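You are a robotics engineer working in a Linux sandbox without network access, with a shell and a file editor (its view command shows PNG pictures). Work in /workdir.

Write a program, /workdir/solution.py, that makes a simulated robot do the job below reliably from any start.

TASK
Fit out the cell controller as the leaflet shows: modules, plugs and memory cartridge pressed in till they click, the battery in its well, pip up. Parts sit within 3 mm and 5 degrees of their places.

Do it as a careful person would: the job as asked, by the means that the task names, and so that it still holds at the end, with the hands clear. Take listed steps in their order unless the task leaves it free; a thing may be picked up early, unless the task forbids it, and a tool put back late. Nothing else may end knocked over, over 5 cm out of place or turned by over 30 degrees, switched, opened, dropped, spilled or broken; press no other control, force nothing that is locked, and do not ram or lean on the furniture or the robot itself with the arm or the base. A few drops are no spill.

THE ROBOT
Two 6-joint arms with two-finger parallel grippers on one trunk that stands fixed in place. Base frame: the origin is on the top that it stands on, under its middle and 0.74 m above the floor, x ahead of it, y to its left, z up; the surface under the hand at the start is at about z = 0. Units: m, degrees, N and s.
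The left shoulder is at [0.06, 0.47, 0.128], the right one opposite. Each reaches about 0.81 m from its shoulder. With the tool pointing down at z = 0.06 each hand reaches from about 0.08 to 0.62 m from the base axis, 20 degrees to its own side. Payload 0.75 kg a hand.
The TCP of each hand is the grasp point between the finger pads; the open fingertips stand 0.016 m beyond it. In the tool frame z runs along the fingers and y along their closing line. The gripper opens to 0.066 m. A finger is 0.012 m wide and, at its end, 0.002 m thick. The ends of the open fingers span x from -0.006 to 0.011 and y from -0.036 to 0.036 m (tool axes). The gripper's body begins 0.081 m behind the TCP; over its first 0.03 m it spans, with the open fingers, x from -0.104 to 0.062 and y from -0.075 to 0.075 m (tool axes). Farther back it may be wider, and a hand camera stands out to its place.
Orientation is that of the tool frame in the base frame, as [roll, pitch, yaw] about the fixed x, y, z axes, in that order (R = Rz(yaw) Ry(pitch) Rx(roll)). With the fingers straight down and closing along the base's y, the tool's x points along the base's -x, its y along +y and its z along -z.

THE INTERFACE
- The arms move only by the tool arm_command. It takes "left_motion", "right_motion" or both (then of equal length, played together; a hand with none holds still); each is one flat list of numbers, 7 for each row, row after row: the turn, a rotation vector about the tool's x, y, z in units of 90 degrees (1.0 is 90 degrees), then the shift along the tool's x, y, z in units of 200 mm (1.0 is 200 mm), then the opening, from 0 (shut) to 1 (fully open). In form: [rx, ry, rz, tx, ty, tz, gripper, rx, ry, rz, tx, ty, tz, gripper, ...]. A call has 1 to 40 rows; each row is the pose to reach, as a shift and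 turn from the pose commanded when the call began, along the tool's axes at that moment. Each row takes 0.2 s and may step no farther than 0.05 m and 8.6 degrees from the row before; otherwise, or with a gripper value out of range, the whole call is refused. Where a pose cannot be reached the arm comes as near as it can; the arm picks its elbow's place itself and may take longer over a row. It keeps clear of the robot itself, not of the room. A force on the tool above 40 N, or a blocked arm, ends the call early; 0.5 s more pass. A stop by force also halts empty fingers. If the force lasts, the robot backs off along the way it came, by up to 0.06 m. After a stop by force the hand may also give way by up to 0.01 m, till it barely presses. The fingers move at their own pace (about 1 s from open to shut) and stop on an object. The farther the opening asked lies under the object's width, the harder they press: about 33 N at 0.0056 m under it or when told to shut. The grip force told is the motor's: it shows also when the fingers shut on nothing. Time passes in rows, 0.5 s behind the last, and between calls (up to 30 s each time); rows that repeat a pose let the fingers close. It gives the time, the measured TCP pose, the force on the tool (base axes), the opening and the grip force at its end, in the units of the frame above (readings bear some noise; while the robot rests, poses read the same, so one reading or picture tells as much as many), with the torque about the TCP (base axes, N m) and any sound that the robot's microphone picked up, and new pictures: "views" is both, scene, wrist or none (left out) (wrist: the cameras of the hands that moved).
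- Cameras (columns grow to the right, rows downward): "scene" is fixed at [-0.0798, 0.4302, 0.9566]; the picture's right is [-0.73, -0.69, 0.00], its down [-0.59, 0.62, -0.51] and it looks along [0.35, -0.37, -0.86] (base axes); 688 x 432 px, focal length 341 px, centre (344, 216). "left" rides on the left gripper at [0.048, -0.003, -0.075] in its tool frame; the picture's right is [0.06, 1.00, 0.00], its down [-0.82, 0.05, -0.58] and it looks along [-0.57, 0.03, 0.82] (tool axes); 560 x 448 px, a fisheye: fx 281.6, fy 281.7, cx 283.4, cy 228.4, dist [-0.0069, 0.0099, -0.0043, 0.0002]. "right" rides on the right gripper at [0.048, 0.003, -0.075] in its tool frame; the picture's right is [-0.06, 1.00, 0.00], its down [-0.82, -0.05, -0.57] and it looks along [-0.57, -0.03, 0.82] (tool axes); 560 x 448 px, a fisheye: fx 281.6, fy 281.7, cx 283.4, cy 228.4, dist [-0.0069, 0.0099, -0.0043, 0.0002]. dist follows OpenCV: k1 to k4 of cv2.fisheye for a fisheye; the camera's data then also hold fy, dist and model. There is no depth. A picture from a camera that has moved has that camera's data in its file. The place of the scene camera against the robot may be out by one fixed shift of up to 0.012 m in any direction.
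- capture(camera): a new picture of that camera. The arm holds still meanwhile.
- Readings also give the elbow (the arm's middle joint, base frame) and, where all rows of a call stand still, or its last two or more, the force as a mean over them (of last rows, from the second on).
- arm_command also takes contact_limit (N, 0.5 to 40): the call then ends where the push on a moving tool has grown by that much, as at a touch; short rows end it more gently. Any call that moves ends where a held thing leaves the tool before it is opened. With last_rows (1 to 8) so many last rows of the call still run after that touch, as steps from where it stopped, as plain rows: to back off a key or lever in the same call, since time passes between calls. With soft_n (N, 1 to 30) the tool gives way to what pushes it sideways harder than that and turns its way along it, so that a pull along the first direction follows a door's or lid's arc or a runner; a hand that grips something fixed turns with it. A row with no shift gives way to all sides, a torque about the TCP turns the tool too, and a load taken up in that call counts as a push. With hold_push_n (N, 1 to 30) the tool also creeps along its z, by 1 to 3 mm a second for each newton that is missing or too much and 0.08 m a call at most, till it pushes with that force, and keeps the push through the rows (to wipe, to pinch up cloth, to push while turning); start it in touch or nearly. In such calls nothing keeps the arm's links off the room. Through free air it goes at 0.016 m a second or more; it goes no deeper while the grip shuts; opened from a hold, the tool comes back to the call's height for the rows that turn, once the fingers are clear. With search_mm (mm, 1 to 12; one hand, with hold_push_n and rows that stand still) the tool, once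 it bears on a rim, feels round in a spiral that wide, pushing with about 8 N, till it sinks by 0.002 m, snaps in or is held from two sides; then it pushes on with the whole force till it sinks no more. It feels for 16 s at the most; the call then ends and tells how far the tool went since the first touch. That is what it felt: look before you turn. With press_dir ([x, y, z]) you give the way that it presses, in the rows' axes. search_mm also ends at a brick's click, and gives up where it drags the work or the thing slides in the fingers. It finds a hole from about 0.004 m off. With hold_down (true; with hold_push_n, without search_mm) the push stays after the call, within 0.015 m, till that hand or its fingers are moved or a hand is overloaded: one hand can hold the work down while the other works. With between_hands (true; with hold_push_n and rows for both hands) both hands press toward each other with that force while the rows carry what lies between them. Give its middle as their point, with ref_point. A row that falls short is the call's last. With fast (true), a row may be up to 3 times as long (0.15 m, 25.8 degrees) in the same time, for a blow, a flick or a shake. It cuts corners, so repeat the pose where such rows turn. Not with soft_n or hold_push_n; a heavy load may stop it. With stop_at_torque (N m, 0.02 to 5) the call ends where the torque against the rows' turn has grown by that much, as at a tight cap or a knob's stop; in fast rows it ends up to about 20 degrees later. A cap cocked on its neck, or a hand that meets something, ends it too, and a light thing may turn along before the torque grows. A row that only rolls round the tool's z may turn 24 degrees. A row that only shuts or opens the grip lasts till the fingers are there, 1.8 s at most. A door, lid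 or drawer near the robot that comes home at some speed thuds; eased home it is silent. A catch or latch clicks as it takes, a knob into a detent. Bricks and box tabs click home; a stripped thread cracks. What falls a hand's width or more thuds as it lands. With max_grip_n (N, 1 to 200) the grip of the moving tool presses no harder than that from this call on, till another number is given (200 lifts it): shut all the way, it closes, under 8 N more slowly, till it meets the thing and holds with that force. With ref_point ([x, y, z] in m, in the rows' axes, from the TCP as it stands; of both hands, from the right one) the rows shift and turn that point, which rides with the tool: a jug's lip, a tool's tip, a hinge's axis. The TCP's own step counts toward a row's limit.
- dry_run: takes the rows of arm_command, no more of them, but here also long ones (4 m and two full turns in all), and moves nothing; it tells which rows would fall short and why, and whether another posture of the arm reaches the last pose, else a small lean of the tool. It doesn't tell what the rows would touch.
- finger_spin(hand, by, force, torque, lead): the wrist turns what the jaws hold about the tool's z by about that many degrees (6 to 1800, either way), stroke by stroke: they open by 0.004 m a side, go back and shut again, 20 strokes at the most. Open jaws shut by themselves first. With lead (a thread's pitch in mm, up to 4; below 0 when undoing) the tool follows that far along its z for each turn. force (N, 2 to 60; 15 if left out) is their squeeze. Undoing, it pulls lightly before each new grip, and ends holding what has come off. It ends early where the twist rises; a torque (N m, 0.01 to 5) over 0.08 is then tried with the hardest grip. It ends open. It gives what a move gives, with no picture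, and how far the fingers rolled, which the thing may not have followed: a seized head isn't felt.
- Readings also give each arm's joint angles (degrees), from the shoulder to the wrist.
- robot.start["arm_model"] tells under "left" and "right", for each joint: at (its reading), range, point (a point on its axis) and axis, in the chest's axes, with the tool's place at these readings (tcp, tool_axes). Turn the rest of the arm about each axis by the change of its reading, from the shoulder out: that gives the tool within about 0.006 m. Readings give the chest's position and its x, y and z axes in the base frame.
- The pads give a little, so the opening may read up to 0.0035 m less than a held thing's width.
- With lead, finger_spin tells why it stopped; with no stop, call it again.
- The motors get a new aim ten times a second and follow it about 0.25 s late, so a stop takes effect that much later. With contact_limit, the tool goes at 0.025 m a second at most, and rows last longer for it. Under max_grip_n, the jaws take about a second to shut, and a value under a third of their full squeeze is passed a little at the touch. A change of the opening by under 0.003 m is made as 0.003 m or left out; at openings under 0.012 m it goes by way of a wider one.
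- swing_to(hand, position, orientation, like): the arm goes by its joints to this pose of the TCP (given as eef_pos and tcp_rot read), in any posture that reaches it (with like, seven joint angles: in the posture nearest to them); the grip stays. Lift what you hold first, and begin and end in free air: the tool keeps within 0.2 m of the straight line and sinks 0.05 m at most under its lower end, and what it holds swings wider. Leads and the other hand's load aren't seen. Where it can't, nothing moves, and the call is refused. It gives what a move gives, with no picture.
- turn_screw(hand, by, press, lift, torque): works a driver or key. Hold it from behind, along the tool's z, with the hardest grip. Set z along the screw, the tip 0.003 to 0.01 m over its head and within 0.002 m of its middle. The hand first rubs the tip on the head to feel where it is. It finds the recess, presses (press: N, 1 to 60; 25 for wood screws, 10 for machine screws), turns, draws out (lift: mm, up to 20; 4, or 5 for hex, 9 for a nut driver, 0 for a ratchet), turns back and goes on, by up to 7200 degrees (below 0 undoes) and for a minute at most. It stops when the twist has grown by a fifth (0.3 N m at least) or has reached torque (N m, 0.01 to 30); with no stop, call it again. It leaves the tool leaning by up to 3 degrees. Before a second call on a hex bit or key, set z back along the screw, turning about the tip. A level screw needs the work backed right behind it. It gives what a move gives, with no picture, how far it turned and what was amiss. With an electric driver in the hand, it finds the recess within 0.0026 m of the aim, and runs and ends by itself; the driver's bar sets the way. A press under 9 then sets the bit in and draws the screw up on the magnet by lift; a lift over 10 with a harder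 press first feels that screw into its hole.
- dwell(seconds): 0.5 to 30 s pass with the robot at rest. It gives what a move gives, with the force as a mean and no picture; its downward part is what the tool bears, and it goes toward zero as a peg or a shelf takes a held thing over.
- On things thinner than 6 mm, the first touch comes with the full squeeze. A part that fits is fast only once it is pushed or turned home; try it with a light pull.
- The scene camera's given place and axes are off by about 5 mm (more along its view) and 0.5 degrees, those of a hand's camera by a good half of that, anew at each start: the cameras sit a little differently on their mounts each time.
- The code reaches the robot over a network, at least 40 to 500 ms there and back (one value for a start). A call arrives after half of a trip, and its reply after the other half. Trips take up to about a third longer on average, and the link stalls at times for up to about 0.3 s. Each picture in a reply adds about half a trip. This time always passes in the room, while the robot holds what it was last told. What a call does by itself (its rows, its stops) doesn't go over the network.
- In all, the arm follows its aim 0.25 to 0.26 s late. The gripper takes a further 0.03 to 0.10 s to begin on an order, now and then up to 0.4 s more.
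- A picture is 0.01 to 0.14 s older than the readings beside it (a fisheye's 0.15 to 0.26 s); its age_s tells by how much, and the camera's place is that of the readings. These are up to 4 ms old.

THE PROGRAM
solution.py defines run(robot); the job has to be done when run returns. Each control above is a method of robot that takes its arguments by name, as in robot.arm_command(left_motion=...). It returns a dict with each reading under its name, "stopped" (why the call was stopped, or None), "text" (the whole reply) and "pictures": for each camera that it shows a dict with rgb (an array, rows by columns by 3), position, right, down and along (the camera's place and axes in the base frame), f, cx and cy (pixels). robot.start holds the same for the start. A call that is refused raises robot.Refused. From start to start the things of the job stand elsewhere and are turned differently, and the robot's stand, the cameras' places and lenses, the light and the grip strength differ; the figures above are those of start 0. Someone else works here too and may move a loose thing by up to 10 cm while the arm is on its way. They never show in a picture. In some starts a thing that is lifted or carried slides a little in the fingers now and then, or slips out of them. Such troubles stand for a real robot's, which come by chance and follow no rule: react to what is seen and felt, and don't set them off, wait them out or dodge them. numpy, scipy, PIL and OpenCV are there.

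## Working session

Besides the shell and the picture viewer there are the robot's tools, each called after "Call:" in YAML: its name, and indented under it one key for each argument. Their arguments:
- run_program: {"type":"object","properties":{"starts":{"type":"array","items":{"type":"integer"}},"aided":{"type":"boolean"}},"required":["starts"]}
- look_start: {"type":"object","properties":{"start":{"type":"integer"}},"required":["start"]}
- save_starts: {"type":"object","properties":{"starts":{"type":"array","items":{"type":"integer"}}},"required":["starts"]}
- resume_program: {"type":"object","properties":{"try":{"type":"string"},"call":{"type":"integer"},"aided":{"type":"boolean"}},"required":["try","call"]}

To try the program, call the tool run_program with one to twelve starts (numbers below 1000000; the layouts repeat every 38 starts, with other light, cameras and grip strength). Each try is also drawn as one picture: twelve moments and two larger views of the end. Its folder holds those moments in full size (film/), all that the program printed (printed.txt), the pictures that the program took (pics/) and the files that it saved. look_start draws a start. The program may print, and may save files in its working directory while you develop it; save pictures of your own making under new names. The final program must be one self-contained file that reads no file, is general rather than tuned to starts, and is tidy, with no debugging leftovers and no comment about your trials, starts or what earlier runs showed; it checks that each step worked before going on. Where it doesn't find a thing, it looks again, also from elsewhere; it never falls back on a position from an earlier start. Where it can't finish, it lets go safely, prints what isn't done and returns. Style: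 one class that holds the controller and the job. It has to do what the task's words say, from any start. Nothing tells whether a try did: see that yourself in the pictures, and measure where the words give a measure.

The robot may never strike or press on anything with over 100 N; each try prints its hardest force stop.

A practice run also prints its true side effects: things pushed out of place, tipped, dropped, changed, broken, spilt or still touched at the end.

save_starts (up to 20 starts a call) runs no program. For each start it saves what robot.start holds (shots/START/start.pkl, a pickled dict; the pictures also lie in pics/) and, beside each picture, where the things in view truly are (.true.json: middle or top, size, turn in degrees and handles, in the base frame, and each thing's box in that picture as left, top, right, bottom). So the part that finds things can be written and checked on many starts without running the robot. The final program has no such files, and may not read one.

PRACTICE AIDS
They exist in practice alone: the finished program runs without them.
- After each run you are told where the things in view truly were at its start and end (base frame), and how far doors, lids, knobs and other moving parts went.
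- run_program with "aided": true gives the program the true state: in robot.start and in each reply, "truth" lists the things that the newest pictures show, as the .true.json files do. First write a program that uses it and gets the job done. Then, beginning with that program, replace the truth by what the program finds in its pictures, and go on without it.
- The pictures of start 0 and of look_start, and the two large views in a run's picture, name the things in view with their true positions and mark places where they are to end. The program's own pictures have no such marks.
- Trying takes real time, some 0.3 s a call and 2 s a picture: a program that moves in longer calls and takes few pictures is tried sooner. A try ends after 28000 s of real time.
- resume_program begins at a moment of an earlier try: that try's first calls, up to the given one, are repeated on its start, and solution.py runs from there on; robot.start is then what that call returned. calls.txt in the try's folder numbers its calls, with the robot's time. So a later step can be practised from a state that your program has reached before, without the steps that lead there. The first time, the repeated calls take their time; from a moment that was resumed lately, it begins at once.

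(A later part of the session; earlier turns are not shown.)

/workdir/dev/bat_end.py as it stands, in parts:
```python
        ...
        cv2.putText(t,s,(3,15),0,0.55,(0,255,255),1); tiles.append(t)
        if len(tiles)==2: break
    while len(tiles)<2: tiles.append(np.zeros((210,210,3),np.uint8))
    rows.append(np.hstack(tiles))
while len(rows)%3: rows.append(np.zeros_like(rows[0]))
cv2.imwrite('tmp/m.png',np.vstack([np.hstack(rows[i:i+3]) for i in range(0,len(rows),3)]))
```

Call:
run_program:
  starts: [371,372,373,374,375,376,377]

```text
start 371: the program ran to its end; ended at 1390 s after 591 calls; force stops 0; side effects: none; picture: runs/055_start371/film.png
truly, at the start (base frame, m): backup battery middle [0.393, 0.066, 0.013], turned -91.0 degrees; power module middle [0.353, 0.331, 0.022], turned 45.0 degrees; processor module middle [0.338, 0.235, 0.022], turned 108.0 degrees; input module middle [0.466, 0.466, 0.013], turned 41.0 degrees; output module middle [0.4, -0.191, 0.013], turned 164.0 degrees; analogue module middle [0.25, -0.417, 0.013], turned 67.0 degrees; safety module middle [0.428, -0.046, 0.013], turned 86.0 degrees; blue terminal plug middle [0.317, -0.264, 0.007], turned -158.0 degrees; red terminal plug middle [0.172, -0.026, 0.007], turned -55.0 degrees; green terminal plug middle [0.37, -0.409, 0.007], turned -26.0 degrees; yellow terminal plug middle [0.309, -0.336, 0.007], turned -114.0 degrees; orange supply plug middle [0.306, 0.437, 0.007], turned -71.0 degrees; memory cartridge middle [0.177, 0.195, 0.006], turned 121.0 degrees; leaflet middle [0.604, 0.066, 0.133], turned -96.0 degrees
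truly, at the end (base frame, m): backup battery middle [0.288, 0.057, 0.075], turned -87.0 degrees; power module middle [0.295, 0.117, 0.041], turned -90.0 degrees; processor module middle [0.295, 0.068, 0.041], turned -89.0 degrees; input module middle [0.295, 0.028, 0.041], turned -90.0 degrees; output module middle [0.295, -0.003, 0.041], turned -90.0 degrees; analogue module middle [0.295, -0.034, 0.041], turned -90.0 degrees; safety module middle [0.295, -0.065, 0.041], turned -90.0 degrees; blue terminal plug middle [0.289, 0.028, 0.072], turned -90.0 degrees; red terminal plug middle [0.289, -0.003, 0.072], turned -90.0 degrees; green terminal plug middle [0.289, -0.035, 0.072], turned -90.0 degrees; yellow terminal plug middle [0.289, -0.065, 0.072], turned -90.0 degrees; orange supply plug middle [0.287, 0.117, 0.072], turned -90.0 degrees; memory cartridge middle [0.288, 0.077, 0.075], turned -90.0 degrees
A step with the power module has not worked: the grip has missed.
All parts are fitted.

start 372: the program ran to its end; ended at 1440 s after 655 calls; force stops 0; side effects: none; picture: runs/055_start372/film.png
truly, at the start (base frame, m): backup battery middle [0.399, -0.014, 0.013], turned 144.0 degrees; power module middle [0.08, 0.243, 0.022], turned 79.0 degrees; processor module middle [0.213, 0.443, 0.022], turned 34.0 degrees; input module middle [0.123, 0.01, 0.013], turned -93.0 degrees; output module middle [0.443, 0.069, 0.013], turned -21.0 degrees; analogue module middle [0.206, -0.182, 0.013], turned -107.0 degrees; safety module middle [0.398, -0.081, 0.013], turned 113.0 degrees; blue terminal plug middle [0.324, -0.153, 0.007], turned 171.0 degrees; red terminal plug middle [0.178, -0.352, 0.007], turned -55.0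 degrees; green terminal plug middle [0.444, -0.393, 0.007], turned -75.0 degrees; yellow terminal plug middle [0.414, -0.189, 0.007], turned 101.0 degrees; orange supply plug middle [0.468, 0.168, 0.007], turned 107.0 degrees; memory cartridge middle [0.19, 0.116, 0.006], turned 153.0 degrees; leaflet middle [0.616, 0.031, 0.133], turned -96.0 degrees
truly, at the end (base frame, m): backup battery middle [0.288, 0.057, 0.075], turned 96.0 degrees; power module middle [0.295, 0.117, 0.041], turned -90.0 degrees; processor module middle [0.295, 0.068, 0.041], turned -90.0 degrees; input module middle [0.295, 0.027, 0.041], turned -90.0 degrees; output module middle [0.295, -0.003, 0.041], turned -90.0 degrees; analogue module middle [0.295, -0.034, 0.041], turned -90.0 degrees; safety module middle [0.295, -0.065, 0.041], turned -90.0 degrees; blue terminal plug middle [0.289, 0.027, 0.072], turned -90.0 degrees; red terminal plug middle [0.289, -0.003, 0.072], turned -90.0 degrees; green terminal plug middle [0.289, -0.034, 0.072], turned -90.0 degrees; yellow terminal plug middle [0.289, -0.065, 0.072], turned -90.0 degrees; orange supply plug middle [0.287, 0.117, 0.072], turned -89.0 degrees; memory cartridge middle [0.288, 0.078, 0.075], turned -90.0 degrees
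A step with the processor module has not worked: stopped in row 4 (left hand): the held thing left the tool; the commanded pose is now the measured one.
A step with the input module has not worked: stopped in row 5 (left hand): the held thing left the tool; the commanded pose is now the measured one.
All parts are fitted.

start 373: the program ran to its end; ended at 1254 s after 625 calls; force stops 0; side effects: none; picture: runs/055_start373/film.png
truly, at the start (base frame, m): backup battery middle [0.235, 0.224, 0.013], turned -127.0 degrees; power module middle [0.426, -0.017, 0.022], turned -8.0 degrees; processor module middle [0.066, 0.104, 0.022], turned -71.0 degrees; input module middle [0.296, 0.387, 0.013], turned 92.0 degrees; output module middle [0.273, -0.272, 0.013], turned 171.0 degrees; analogue module middle [0.447, -0.373, 0.013], turned -132.0 degrees; safety module middle [0.348, -0.168, 0.013], turned 7.0 degrees; blue terminal plug middle [0.167, 0.004, 0.007], turned 67.0 degrees; red terminal plug middle [0.457, -0.097, 0.007], turned 89.0 degrees; green terminal plug middle [0.256, -0.195, 0.007], turned 72.0 degrees; yellow terminal plug middle [0.38, -0.284, 0.007], turned -164.0 degrees; orange supply plug middle [0.25, 0.268, 0.007], turned -3.0 degrees; memory cartridge middle [0.415, 0.184, 0.006], turned 176.0 degrees; leaflet middle [0.599, 0.103, 0.133], turned -88.0 degrees
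truly, at the end (base frame, m): backup battery middle [0.288, 0.058, 0.075], turned -113.0 degrees; power module middle [0.295, 0.117, 0.041], turned -90.0 degrees; processor module middle [0.295, 0.068, 0.041], turned -90.0 degrees; input module middle [0.295, 0.027, 0.041], turned -90.0 degrees; output module middle [0.295, -0.003, 0.041], turned -90.0 degrees; analogue module middle [0.295, -0.034, 0.041], turned -90.0 degrees; safety module middle [0.295, -0.065, 0.041], turned -90.0 degrees; blue terminal plug middle [0.289, 0.026, 0.072], turned -90.0 degrees; red terminal plug middle [0.289, -0.003, 0.072], turned -90.0 degrees; green terminal plug middle [0.289, -0.034, 0.072], turned -90.0 degrees; yellow terminal plug middle [0.289, -0.065, 0.072], turned -90.0 degrees; orange supply plug middle [0.287, 0.117, 0.072], turned -90.0 degrees; memory cartridge middle [0.288, 0.078, 0.075], turned -90.0 degrees
A step with the safety module has not worked: stopped in row 6 (right hand): the held thing left the tool; the commanded pose is now the measured one.
All parts are fitted.

start 374: the program ran to its end; ended at 1455 s after 653 calls; force stops 0; side effects: none; picture: runs/055_start374/film.png
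truly, at the start (base frame, m): backup battery middle [0.103, 0.137, 0.013], turned 20.0 degrees; power module middle [0.304, 0.183, 0.022], turned 51.0 degrees; processor module middle [0.409, 0.23, 0.022], turned -7.0 degrees; input module middle [0.101, 0.27, 0.013], turned 150.0 degrees; output module middle [0.033, -0.111, 0.013], turned -14.0 degrees; analogue module middle [0.211, -0.395, 0.013], turned -89.0 degrees; safety module middle [0.452, -0.397, 0.013], turned -54.0 degrees; blue terminal plug middle [0.367, -0.095, 0.007], turned -108.0 degrees; red terminal plug middle [0.082, -0.002, 0.007], turned 9.0 degrees; green terminal plug middle [0.133, -0.203, 0.007], turned 104.0 degrees; yellow terminal plug middle [0.316, -0.043, 0.007], turned 72.0 degrees; orange supply plug middle [0.312, 0.341, 0.007], turned 179.0 degrees; memory cartridge middle [0.333, 0.051, 0.006], turned -53.0 degrees; leaflet middle [0.555, -0.096, 0.133], turned -101.0 degrees
truly, at the end (base frame, m): backup battery middle [0.238, 0.008, 0.075], turned 16.0 degrees; power module middle [0.245, 0.067, 0.041], turned -90.0 degrees; processor module middle [0.245, 0.018, 0.041], turned -90.0 degrees; input module middle [0.245, -0.022, 0.041], turned -90.0 degrees; output module middle [0.245, -0.053, 0.041], turned -90.0 degrees; analogue module middle [0.245, -0.084, 0.041], turned -90.0 degrees; safety module middle [0.245, -0.115, 0.041], turned -90.0 degrees; blue terminal plug middle [0.239, -0.022, 0.072], turned -90.0 degrees; red terminal plug middle [0.239, -0.053, 0.072], turned -90.0 degrees; green terminal plug middle [0.239, -0.085, 0.073], turned -90.0 degrees; yellow terminal plug middle [0.239, -0.115, 0.072], turned -90.0 degrees; orange supply plug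 middle [0.237, 0.067, 0.072], turned -90.0 degrees; memory cartridge middle [0.238, 0.028, 0.075], turned -90.0 degrees
A step with the input module has not worked: stopped in row 6 (left hand): the held thing left the tool; the commanded pose is now the measured one.
A step with the input module has not worked: it faces the other way.
All parts are fitted.

start 375: the program ran to its end; ended at 1325 s after 606 calls; force stops 0; side effects: none; picture: runs/055_start375/film.png
truly, at the start (base frame, m): backup battery middle [0.158, 0.243, 0.013], turned -7.0 degrees; power module middle [0.328, 0.416, 0.022], turned 52.0 degrees; processor module middle [0.235, 0.185, 0.022], turned -70.0 degrees; input module middle [0.048, 0.281, 0.013], turned 34.0 degrees; output module middle [0.253, -0.337, 0.013], turned -137.0 degrees; analogue module middle [0.104, -0.103, 0.013], turned 158.0 degrees; safety module middle [0.464, -0.17, 0.013], turned -18.0 degrees; blue terminal plug middle [0.338, -0.095, 0.007], turned 121.0 degrees; red terminal plug middle [0.372, -0.261, 0.007], turned -139.0 degrees; green terminal plug middle [0.097, -0.221, 0.007], turned -98.0 degrees; yellow terminal plug middle [0.219, -0.48, 0.007], turned 127.0 degrees; orange supply plug middle [0.105, -0.005, 0.007], turned 98.0 degrees; memory cartridge middle [0.345, 0.347, 0.006], turned -116.0 degrees; leaflet middle [0.547, 0.037, 0.133], turned -74.0 degrees
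truly, at the end (base frame, m): backup battery middle [0.238, 0.008, 0.075], turned -8.0 degrees; power module middle [0.245, 0.067, 0.041], turned -90.0 degrees; processor module middle [0.245, 0.018, 0.041], turned -90.0 degrees; input module middle [0.245, -0.022, 0.041], turned -90.0 degrees; output module middle [0.245, -0.053, 0.041], turned -90.0 degrees; analogue module middle [0.245, -0.084, 0.041], turned -90.0 degrees; safety module middle [0.245, -0.115, 0.041], turned -90.0 degrees; blue terminal plug middle [0.239, -0.022, 0.072], turned -90.0 degrees; red terminal plug middle [0.239, -0.053, 0.072], turned -90.0 degrees; green terminal plug middle [0.239, -0.084, 0.072], turned -90.0 degrees; yellow terminal plug middle [0.239, -0.115, 0.072], turned -90.0 degrees; orange supply plug middle [0.237, 0.067, 0.072], turned -90.0 degrees; memory cartridge middle [0.238, 0.028, 0.075], turned -90.0 degrees
All parts are fitted.

start 376: the program ran to its end; ended at 1462 s after 650 calls; force stops 0; side effects: none; picture: runs/055_start376/film.png
truly, at the start (base frame, m): backup battery middle [0.461, 0.336, 0.013], turned -105.0 degrees; power module middle [0.211, 0.38, 0.022], turned -161.0 degrees; processor module middle [0.424, -0.068, 0.022], turned -103.0 degrees; input module middle [0.146, 0.07, 0.013], turned 107.0 degrees; output module middle [0.142, -0.055, 0.013], turned -162.0 degrees; analogue module middle [0.461, -0.248, 0.013], turned 33.0 degrees; safety module middle [0.261, -0.369, 0.013], turned -83.0 degrees; blue terminal plug middle [0.216, -0.078, 0.007], turned -140.0 degrees; red terminal plug middle [0.204, -0.23, 0.007], turned 150.0 degrees; green terminal plug middle [0.33, -0.184, 0.007], turned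 52.0 degrees; yellow terminal plug middle [0.447, 0.04, 0.007], turned -64.0 degrees; orange supply plug middle [0.387, 0.266, 0.007], turned 180.0 degrees; memory cartridge middle [0.457, 0.132, 0.006], turned 54.0 degrees; leaflet middle [0.611, 0.089, 0.133], turned -92.0 degrees
truly, at the end (base frame, m): backup battery middle [0.288, 0.058, 0.075], turned -97.0 degrees; power module middle [0.295, 0.116, 0.041], turned -90.0 degrees; processor module middle [0.295, 0.067, 0.041], turned -90.0 degrees; input module middle [0.295, 0.028, 0.041], turned -90.0 degrees; output module middle [0.295, -0.003, 0.041], turned -90.0 degrees; analogue module middle [0.295, -0.035, 0.041], turned -89.0 degrees; safety module middle [0.295, -0.066, 0.041], turned -90.0 degrees; blue terminal plug middle [0.289, 0.027, 0.072], turned -90.0 degrees; red terminal plug middle [0.289, -0.003, 0.072], turned -89.0 degrees; green terminal plug middle [0.289, -0.035, 0.072], turned -89.0 degrees; yellow terminal plug middle [0.289, -0.066, 0.072], turned -90.0 degrees; orange supply plug middle [0.287, 0.116, 0.073], turned -90.0 degrees; memory cartridge middle [0.288, 0.077, 0.075], turned -90.0 degrees
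A step with the processor module has not worked: stopped in row 5 (left hand): the held thing left the tool; the commanded pose is now the measured one.
A step with the processor module has not worked: it faces the other way.
All parts are fitted.

start 377: the program ran to its end; ended at 1226 s after 582 calls; force stops 0; side effects: none; picture: runs/055_start377/film.png
truly, at the start (base frame, m): backup battery middle [0.135, 0.154, 0.013], turned 49.0 degrees; power module middle [0.251, 0.106, 0.022], turned -77.0 degrees; processor module middle [-0.015, 0.122, 0.022], turned -26.0 degrees; input module middle [0.066, 0.283, 0.013], turned -26.0 degrees; output module middle [0.246, -0.067, 0.013], turned 145.0 degrees; analogue module middle [0.19, -0.251, 0.013], turned 21.0 degrees; safety module middle [-0.005, -0.168, 0.013], turned 88.0 degrees; blue terminal plug middle [0.228, -0.165, 0.007], turned 170.0 degrees; red terminal plug middle [0.366, -0.282, 0.007], turned -64.0 degrees; green terminal plug middle [0.204, -0.367, 0.007], turned 36.0 degrees; yellow terminal plug middle [0.043, -0.255, 0.007], turned 177.0 degrees; orange supply plug middle [0.167, 0.299, 0.007], turned 112.0 degrees; memory cartridge middle [0.092, 0.209, 0.006], turned 5.0 degrees; leaflet middle [0.408, -0.01, 0.133], turned -92.0 degrees
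truly, at the end (base frame, m): backup battery middle [0.138, 0.008, 0.075], turned 54.0 degrees; power module middle [0.145, 0.066, 0.041], turned -90.0 degrees; processor module middle [0.145, 0.018, 0.041], turned -90.0 degrees; input module middle [0.145, -0.023, 0.041], turned -90.0 degrees; output module middle [0.145, -0.054, 0.041], turned -90.0 degrees; analogue module middle [0.145, -0.085, 0.041], turned -90.0 degrees; safety module middle [0.145, -0.116, 0.041], turned -90.0 degrees; blue terminal plug middle [0.139, -0.023, 0.072], turned -90.0 degrees; red terminal plug middle [0.139, -0.054, 0.072], turned -90.0 degrees; green terminal plug middle [0.139, -0.085, 0.072], turned -90.0 degrees; yellow terminal plug middle [0.139, -0.116, 0.072], turned -90.0 degrees; orange supply plug middle [0.137, 0.067, 0.072], turned -90.0 degrees; memory cartridge middle [0.138, 0.028, 0.075], turned -90.0 degrees
All parts are fitted.
```

```bash
cd /workdir && cmp solution.py runs/055_start377/solution.py && echo same
python3 dev/bat_end.py 054 364,.188,.008 365,.288,.058 366,.188,.107 367,.288,-.041 368,.288,.057 369,.288,-.042 370,.238,.007 && cp tmp/m.png tmp/m1.png
python3 dev/bat_end.py 055 371,.288,.057 372,.288,.057 373,.288,.058 374,.238,.008 375,.238,.008 376,.288,.058 377,.138,.008
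python3 -c "
import cv2,numpy as np
cv2.imwrite('tmp/m2.png',np.vstack([cv2.imread('tmp/m1.png'),cv2.imread('tmp/m.png')]))"
F=$(ls runs/05[2345]_start*/printed.txt); echo $F | wc -w
for k in "All parts are fitted" "left the tool|slipped out" "has slid" "grip has missed" "does not go in|not gone home" "fallen short" "in the way" "no clear way" "been moved"; do echo "$k: $(cat $F | grep -cE "$k") times in $(grep -lE "$k" $F | wc -l) tries"; done
grep -hE "left the tool|slipped out" $F | sed 's/A step with the //; s/ has not.*//' | sort | uniq -c
grep -n -i -E "truth|note\(|#D|trial|pickle|open\(" solution.py | head
```

```text
same
38
All parts are fitted: 38 times in 38 tries
left the tool|slipped out: 17 times in 13 tries
has slid: 5 times in 4 tries
grip has missed: 4 times in 4 tries
does not go in|not gone home: 3 times in 3 tries
fallen short: 2 times in 2 tries
in the way: 1 times in 1 tries
no clear way: 2 times in 1 tries
been moved: 7 times in 7 tries
      2 analogue module
      4 input module
      3 output module
      1 power module
      5 processor module
      2 safety module
```

View /workdir/tmp/m2.png

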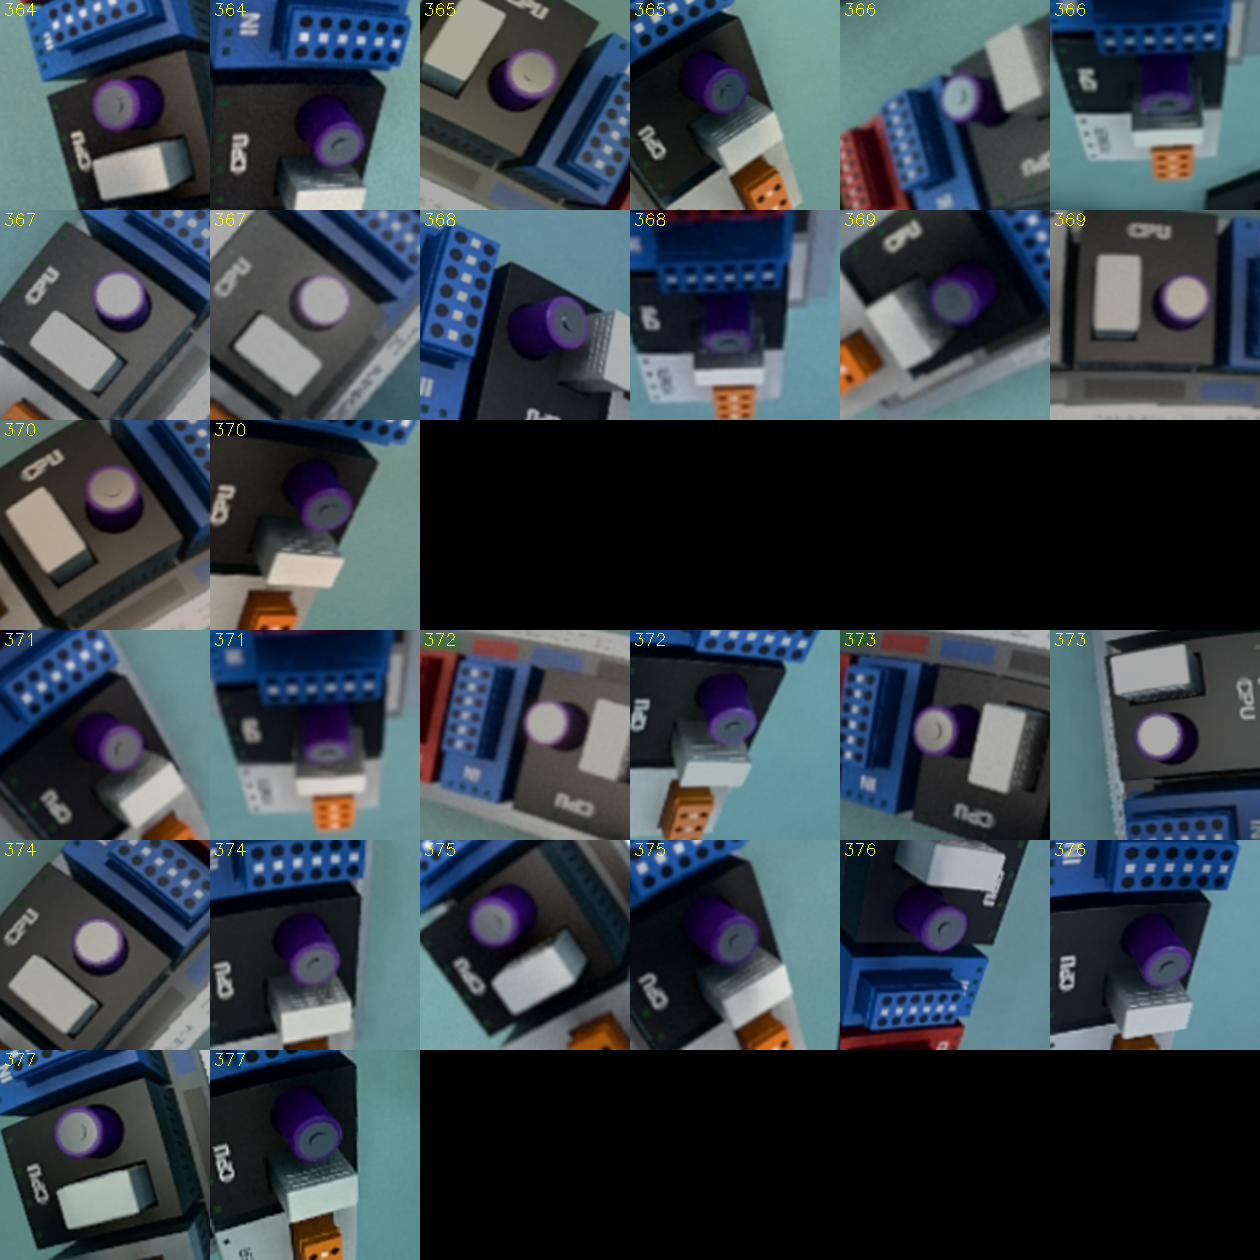

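```bash
cd /workdir && sed 's/\[:12\]/[:45]/; s/len(tiles)==2/len(tiles)==6/; s/len(tiles)<2/len(tiles)<6/; /^while len(rows)%3/d; s/np.vstack(\[np.hstack(rows\[i:i+3\]) for i in range(0,len(rows),3)\])/np.vstack(rows)/' dev/bat_end.py > tmp/be.py && python3 tmp/be.py 054 367,.288,-.041 369,.288,-.042 && cp tmp/m.png tmp/m1.png && python3 tmp/be.py 053 352,.288,.107 && python3 -c "
import cv2,numpy as np
cv2.imwrite('tmp/m2.png',np.vstack([cv2.imread('tmp/m1.png'),cv2.imread('tmp/m.png')]))"
```

```text
(no output)
```

View /workdir/tmp/m2.png

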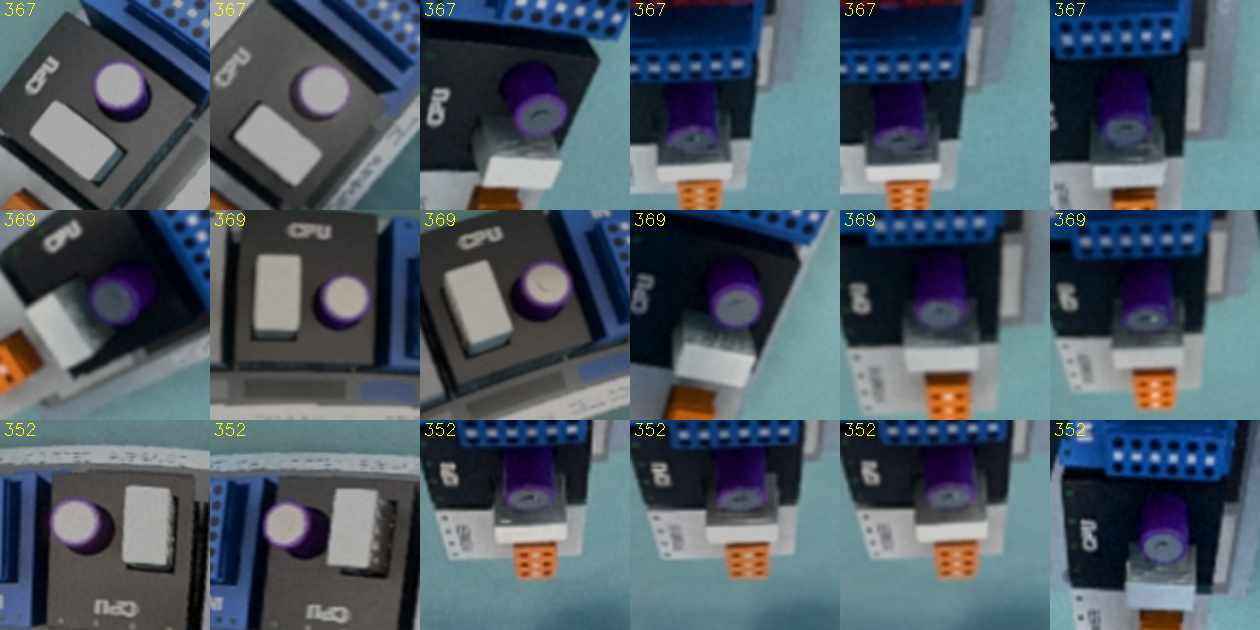

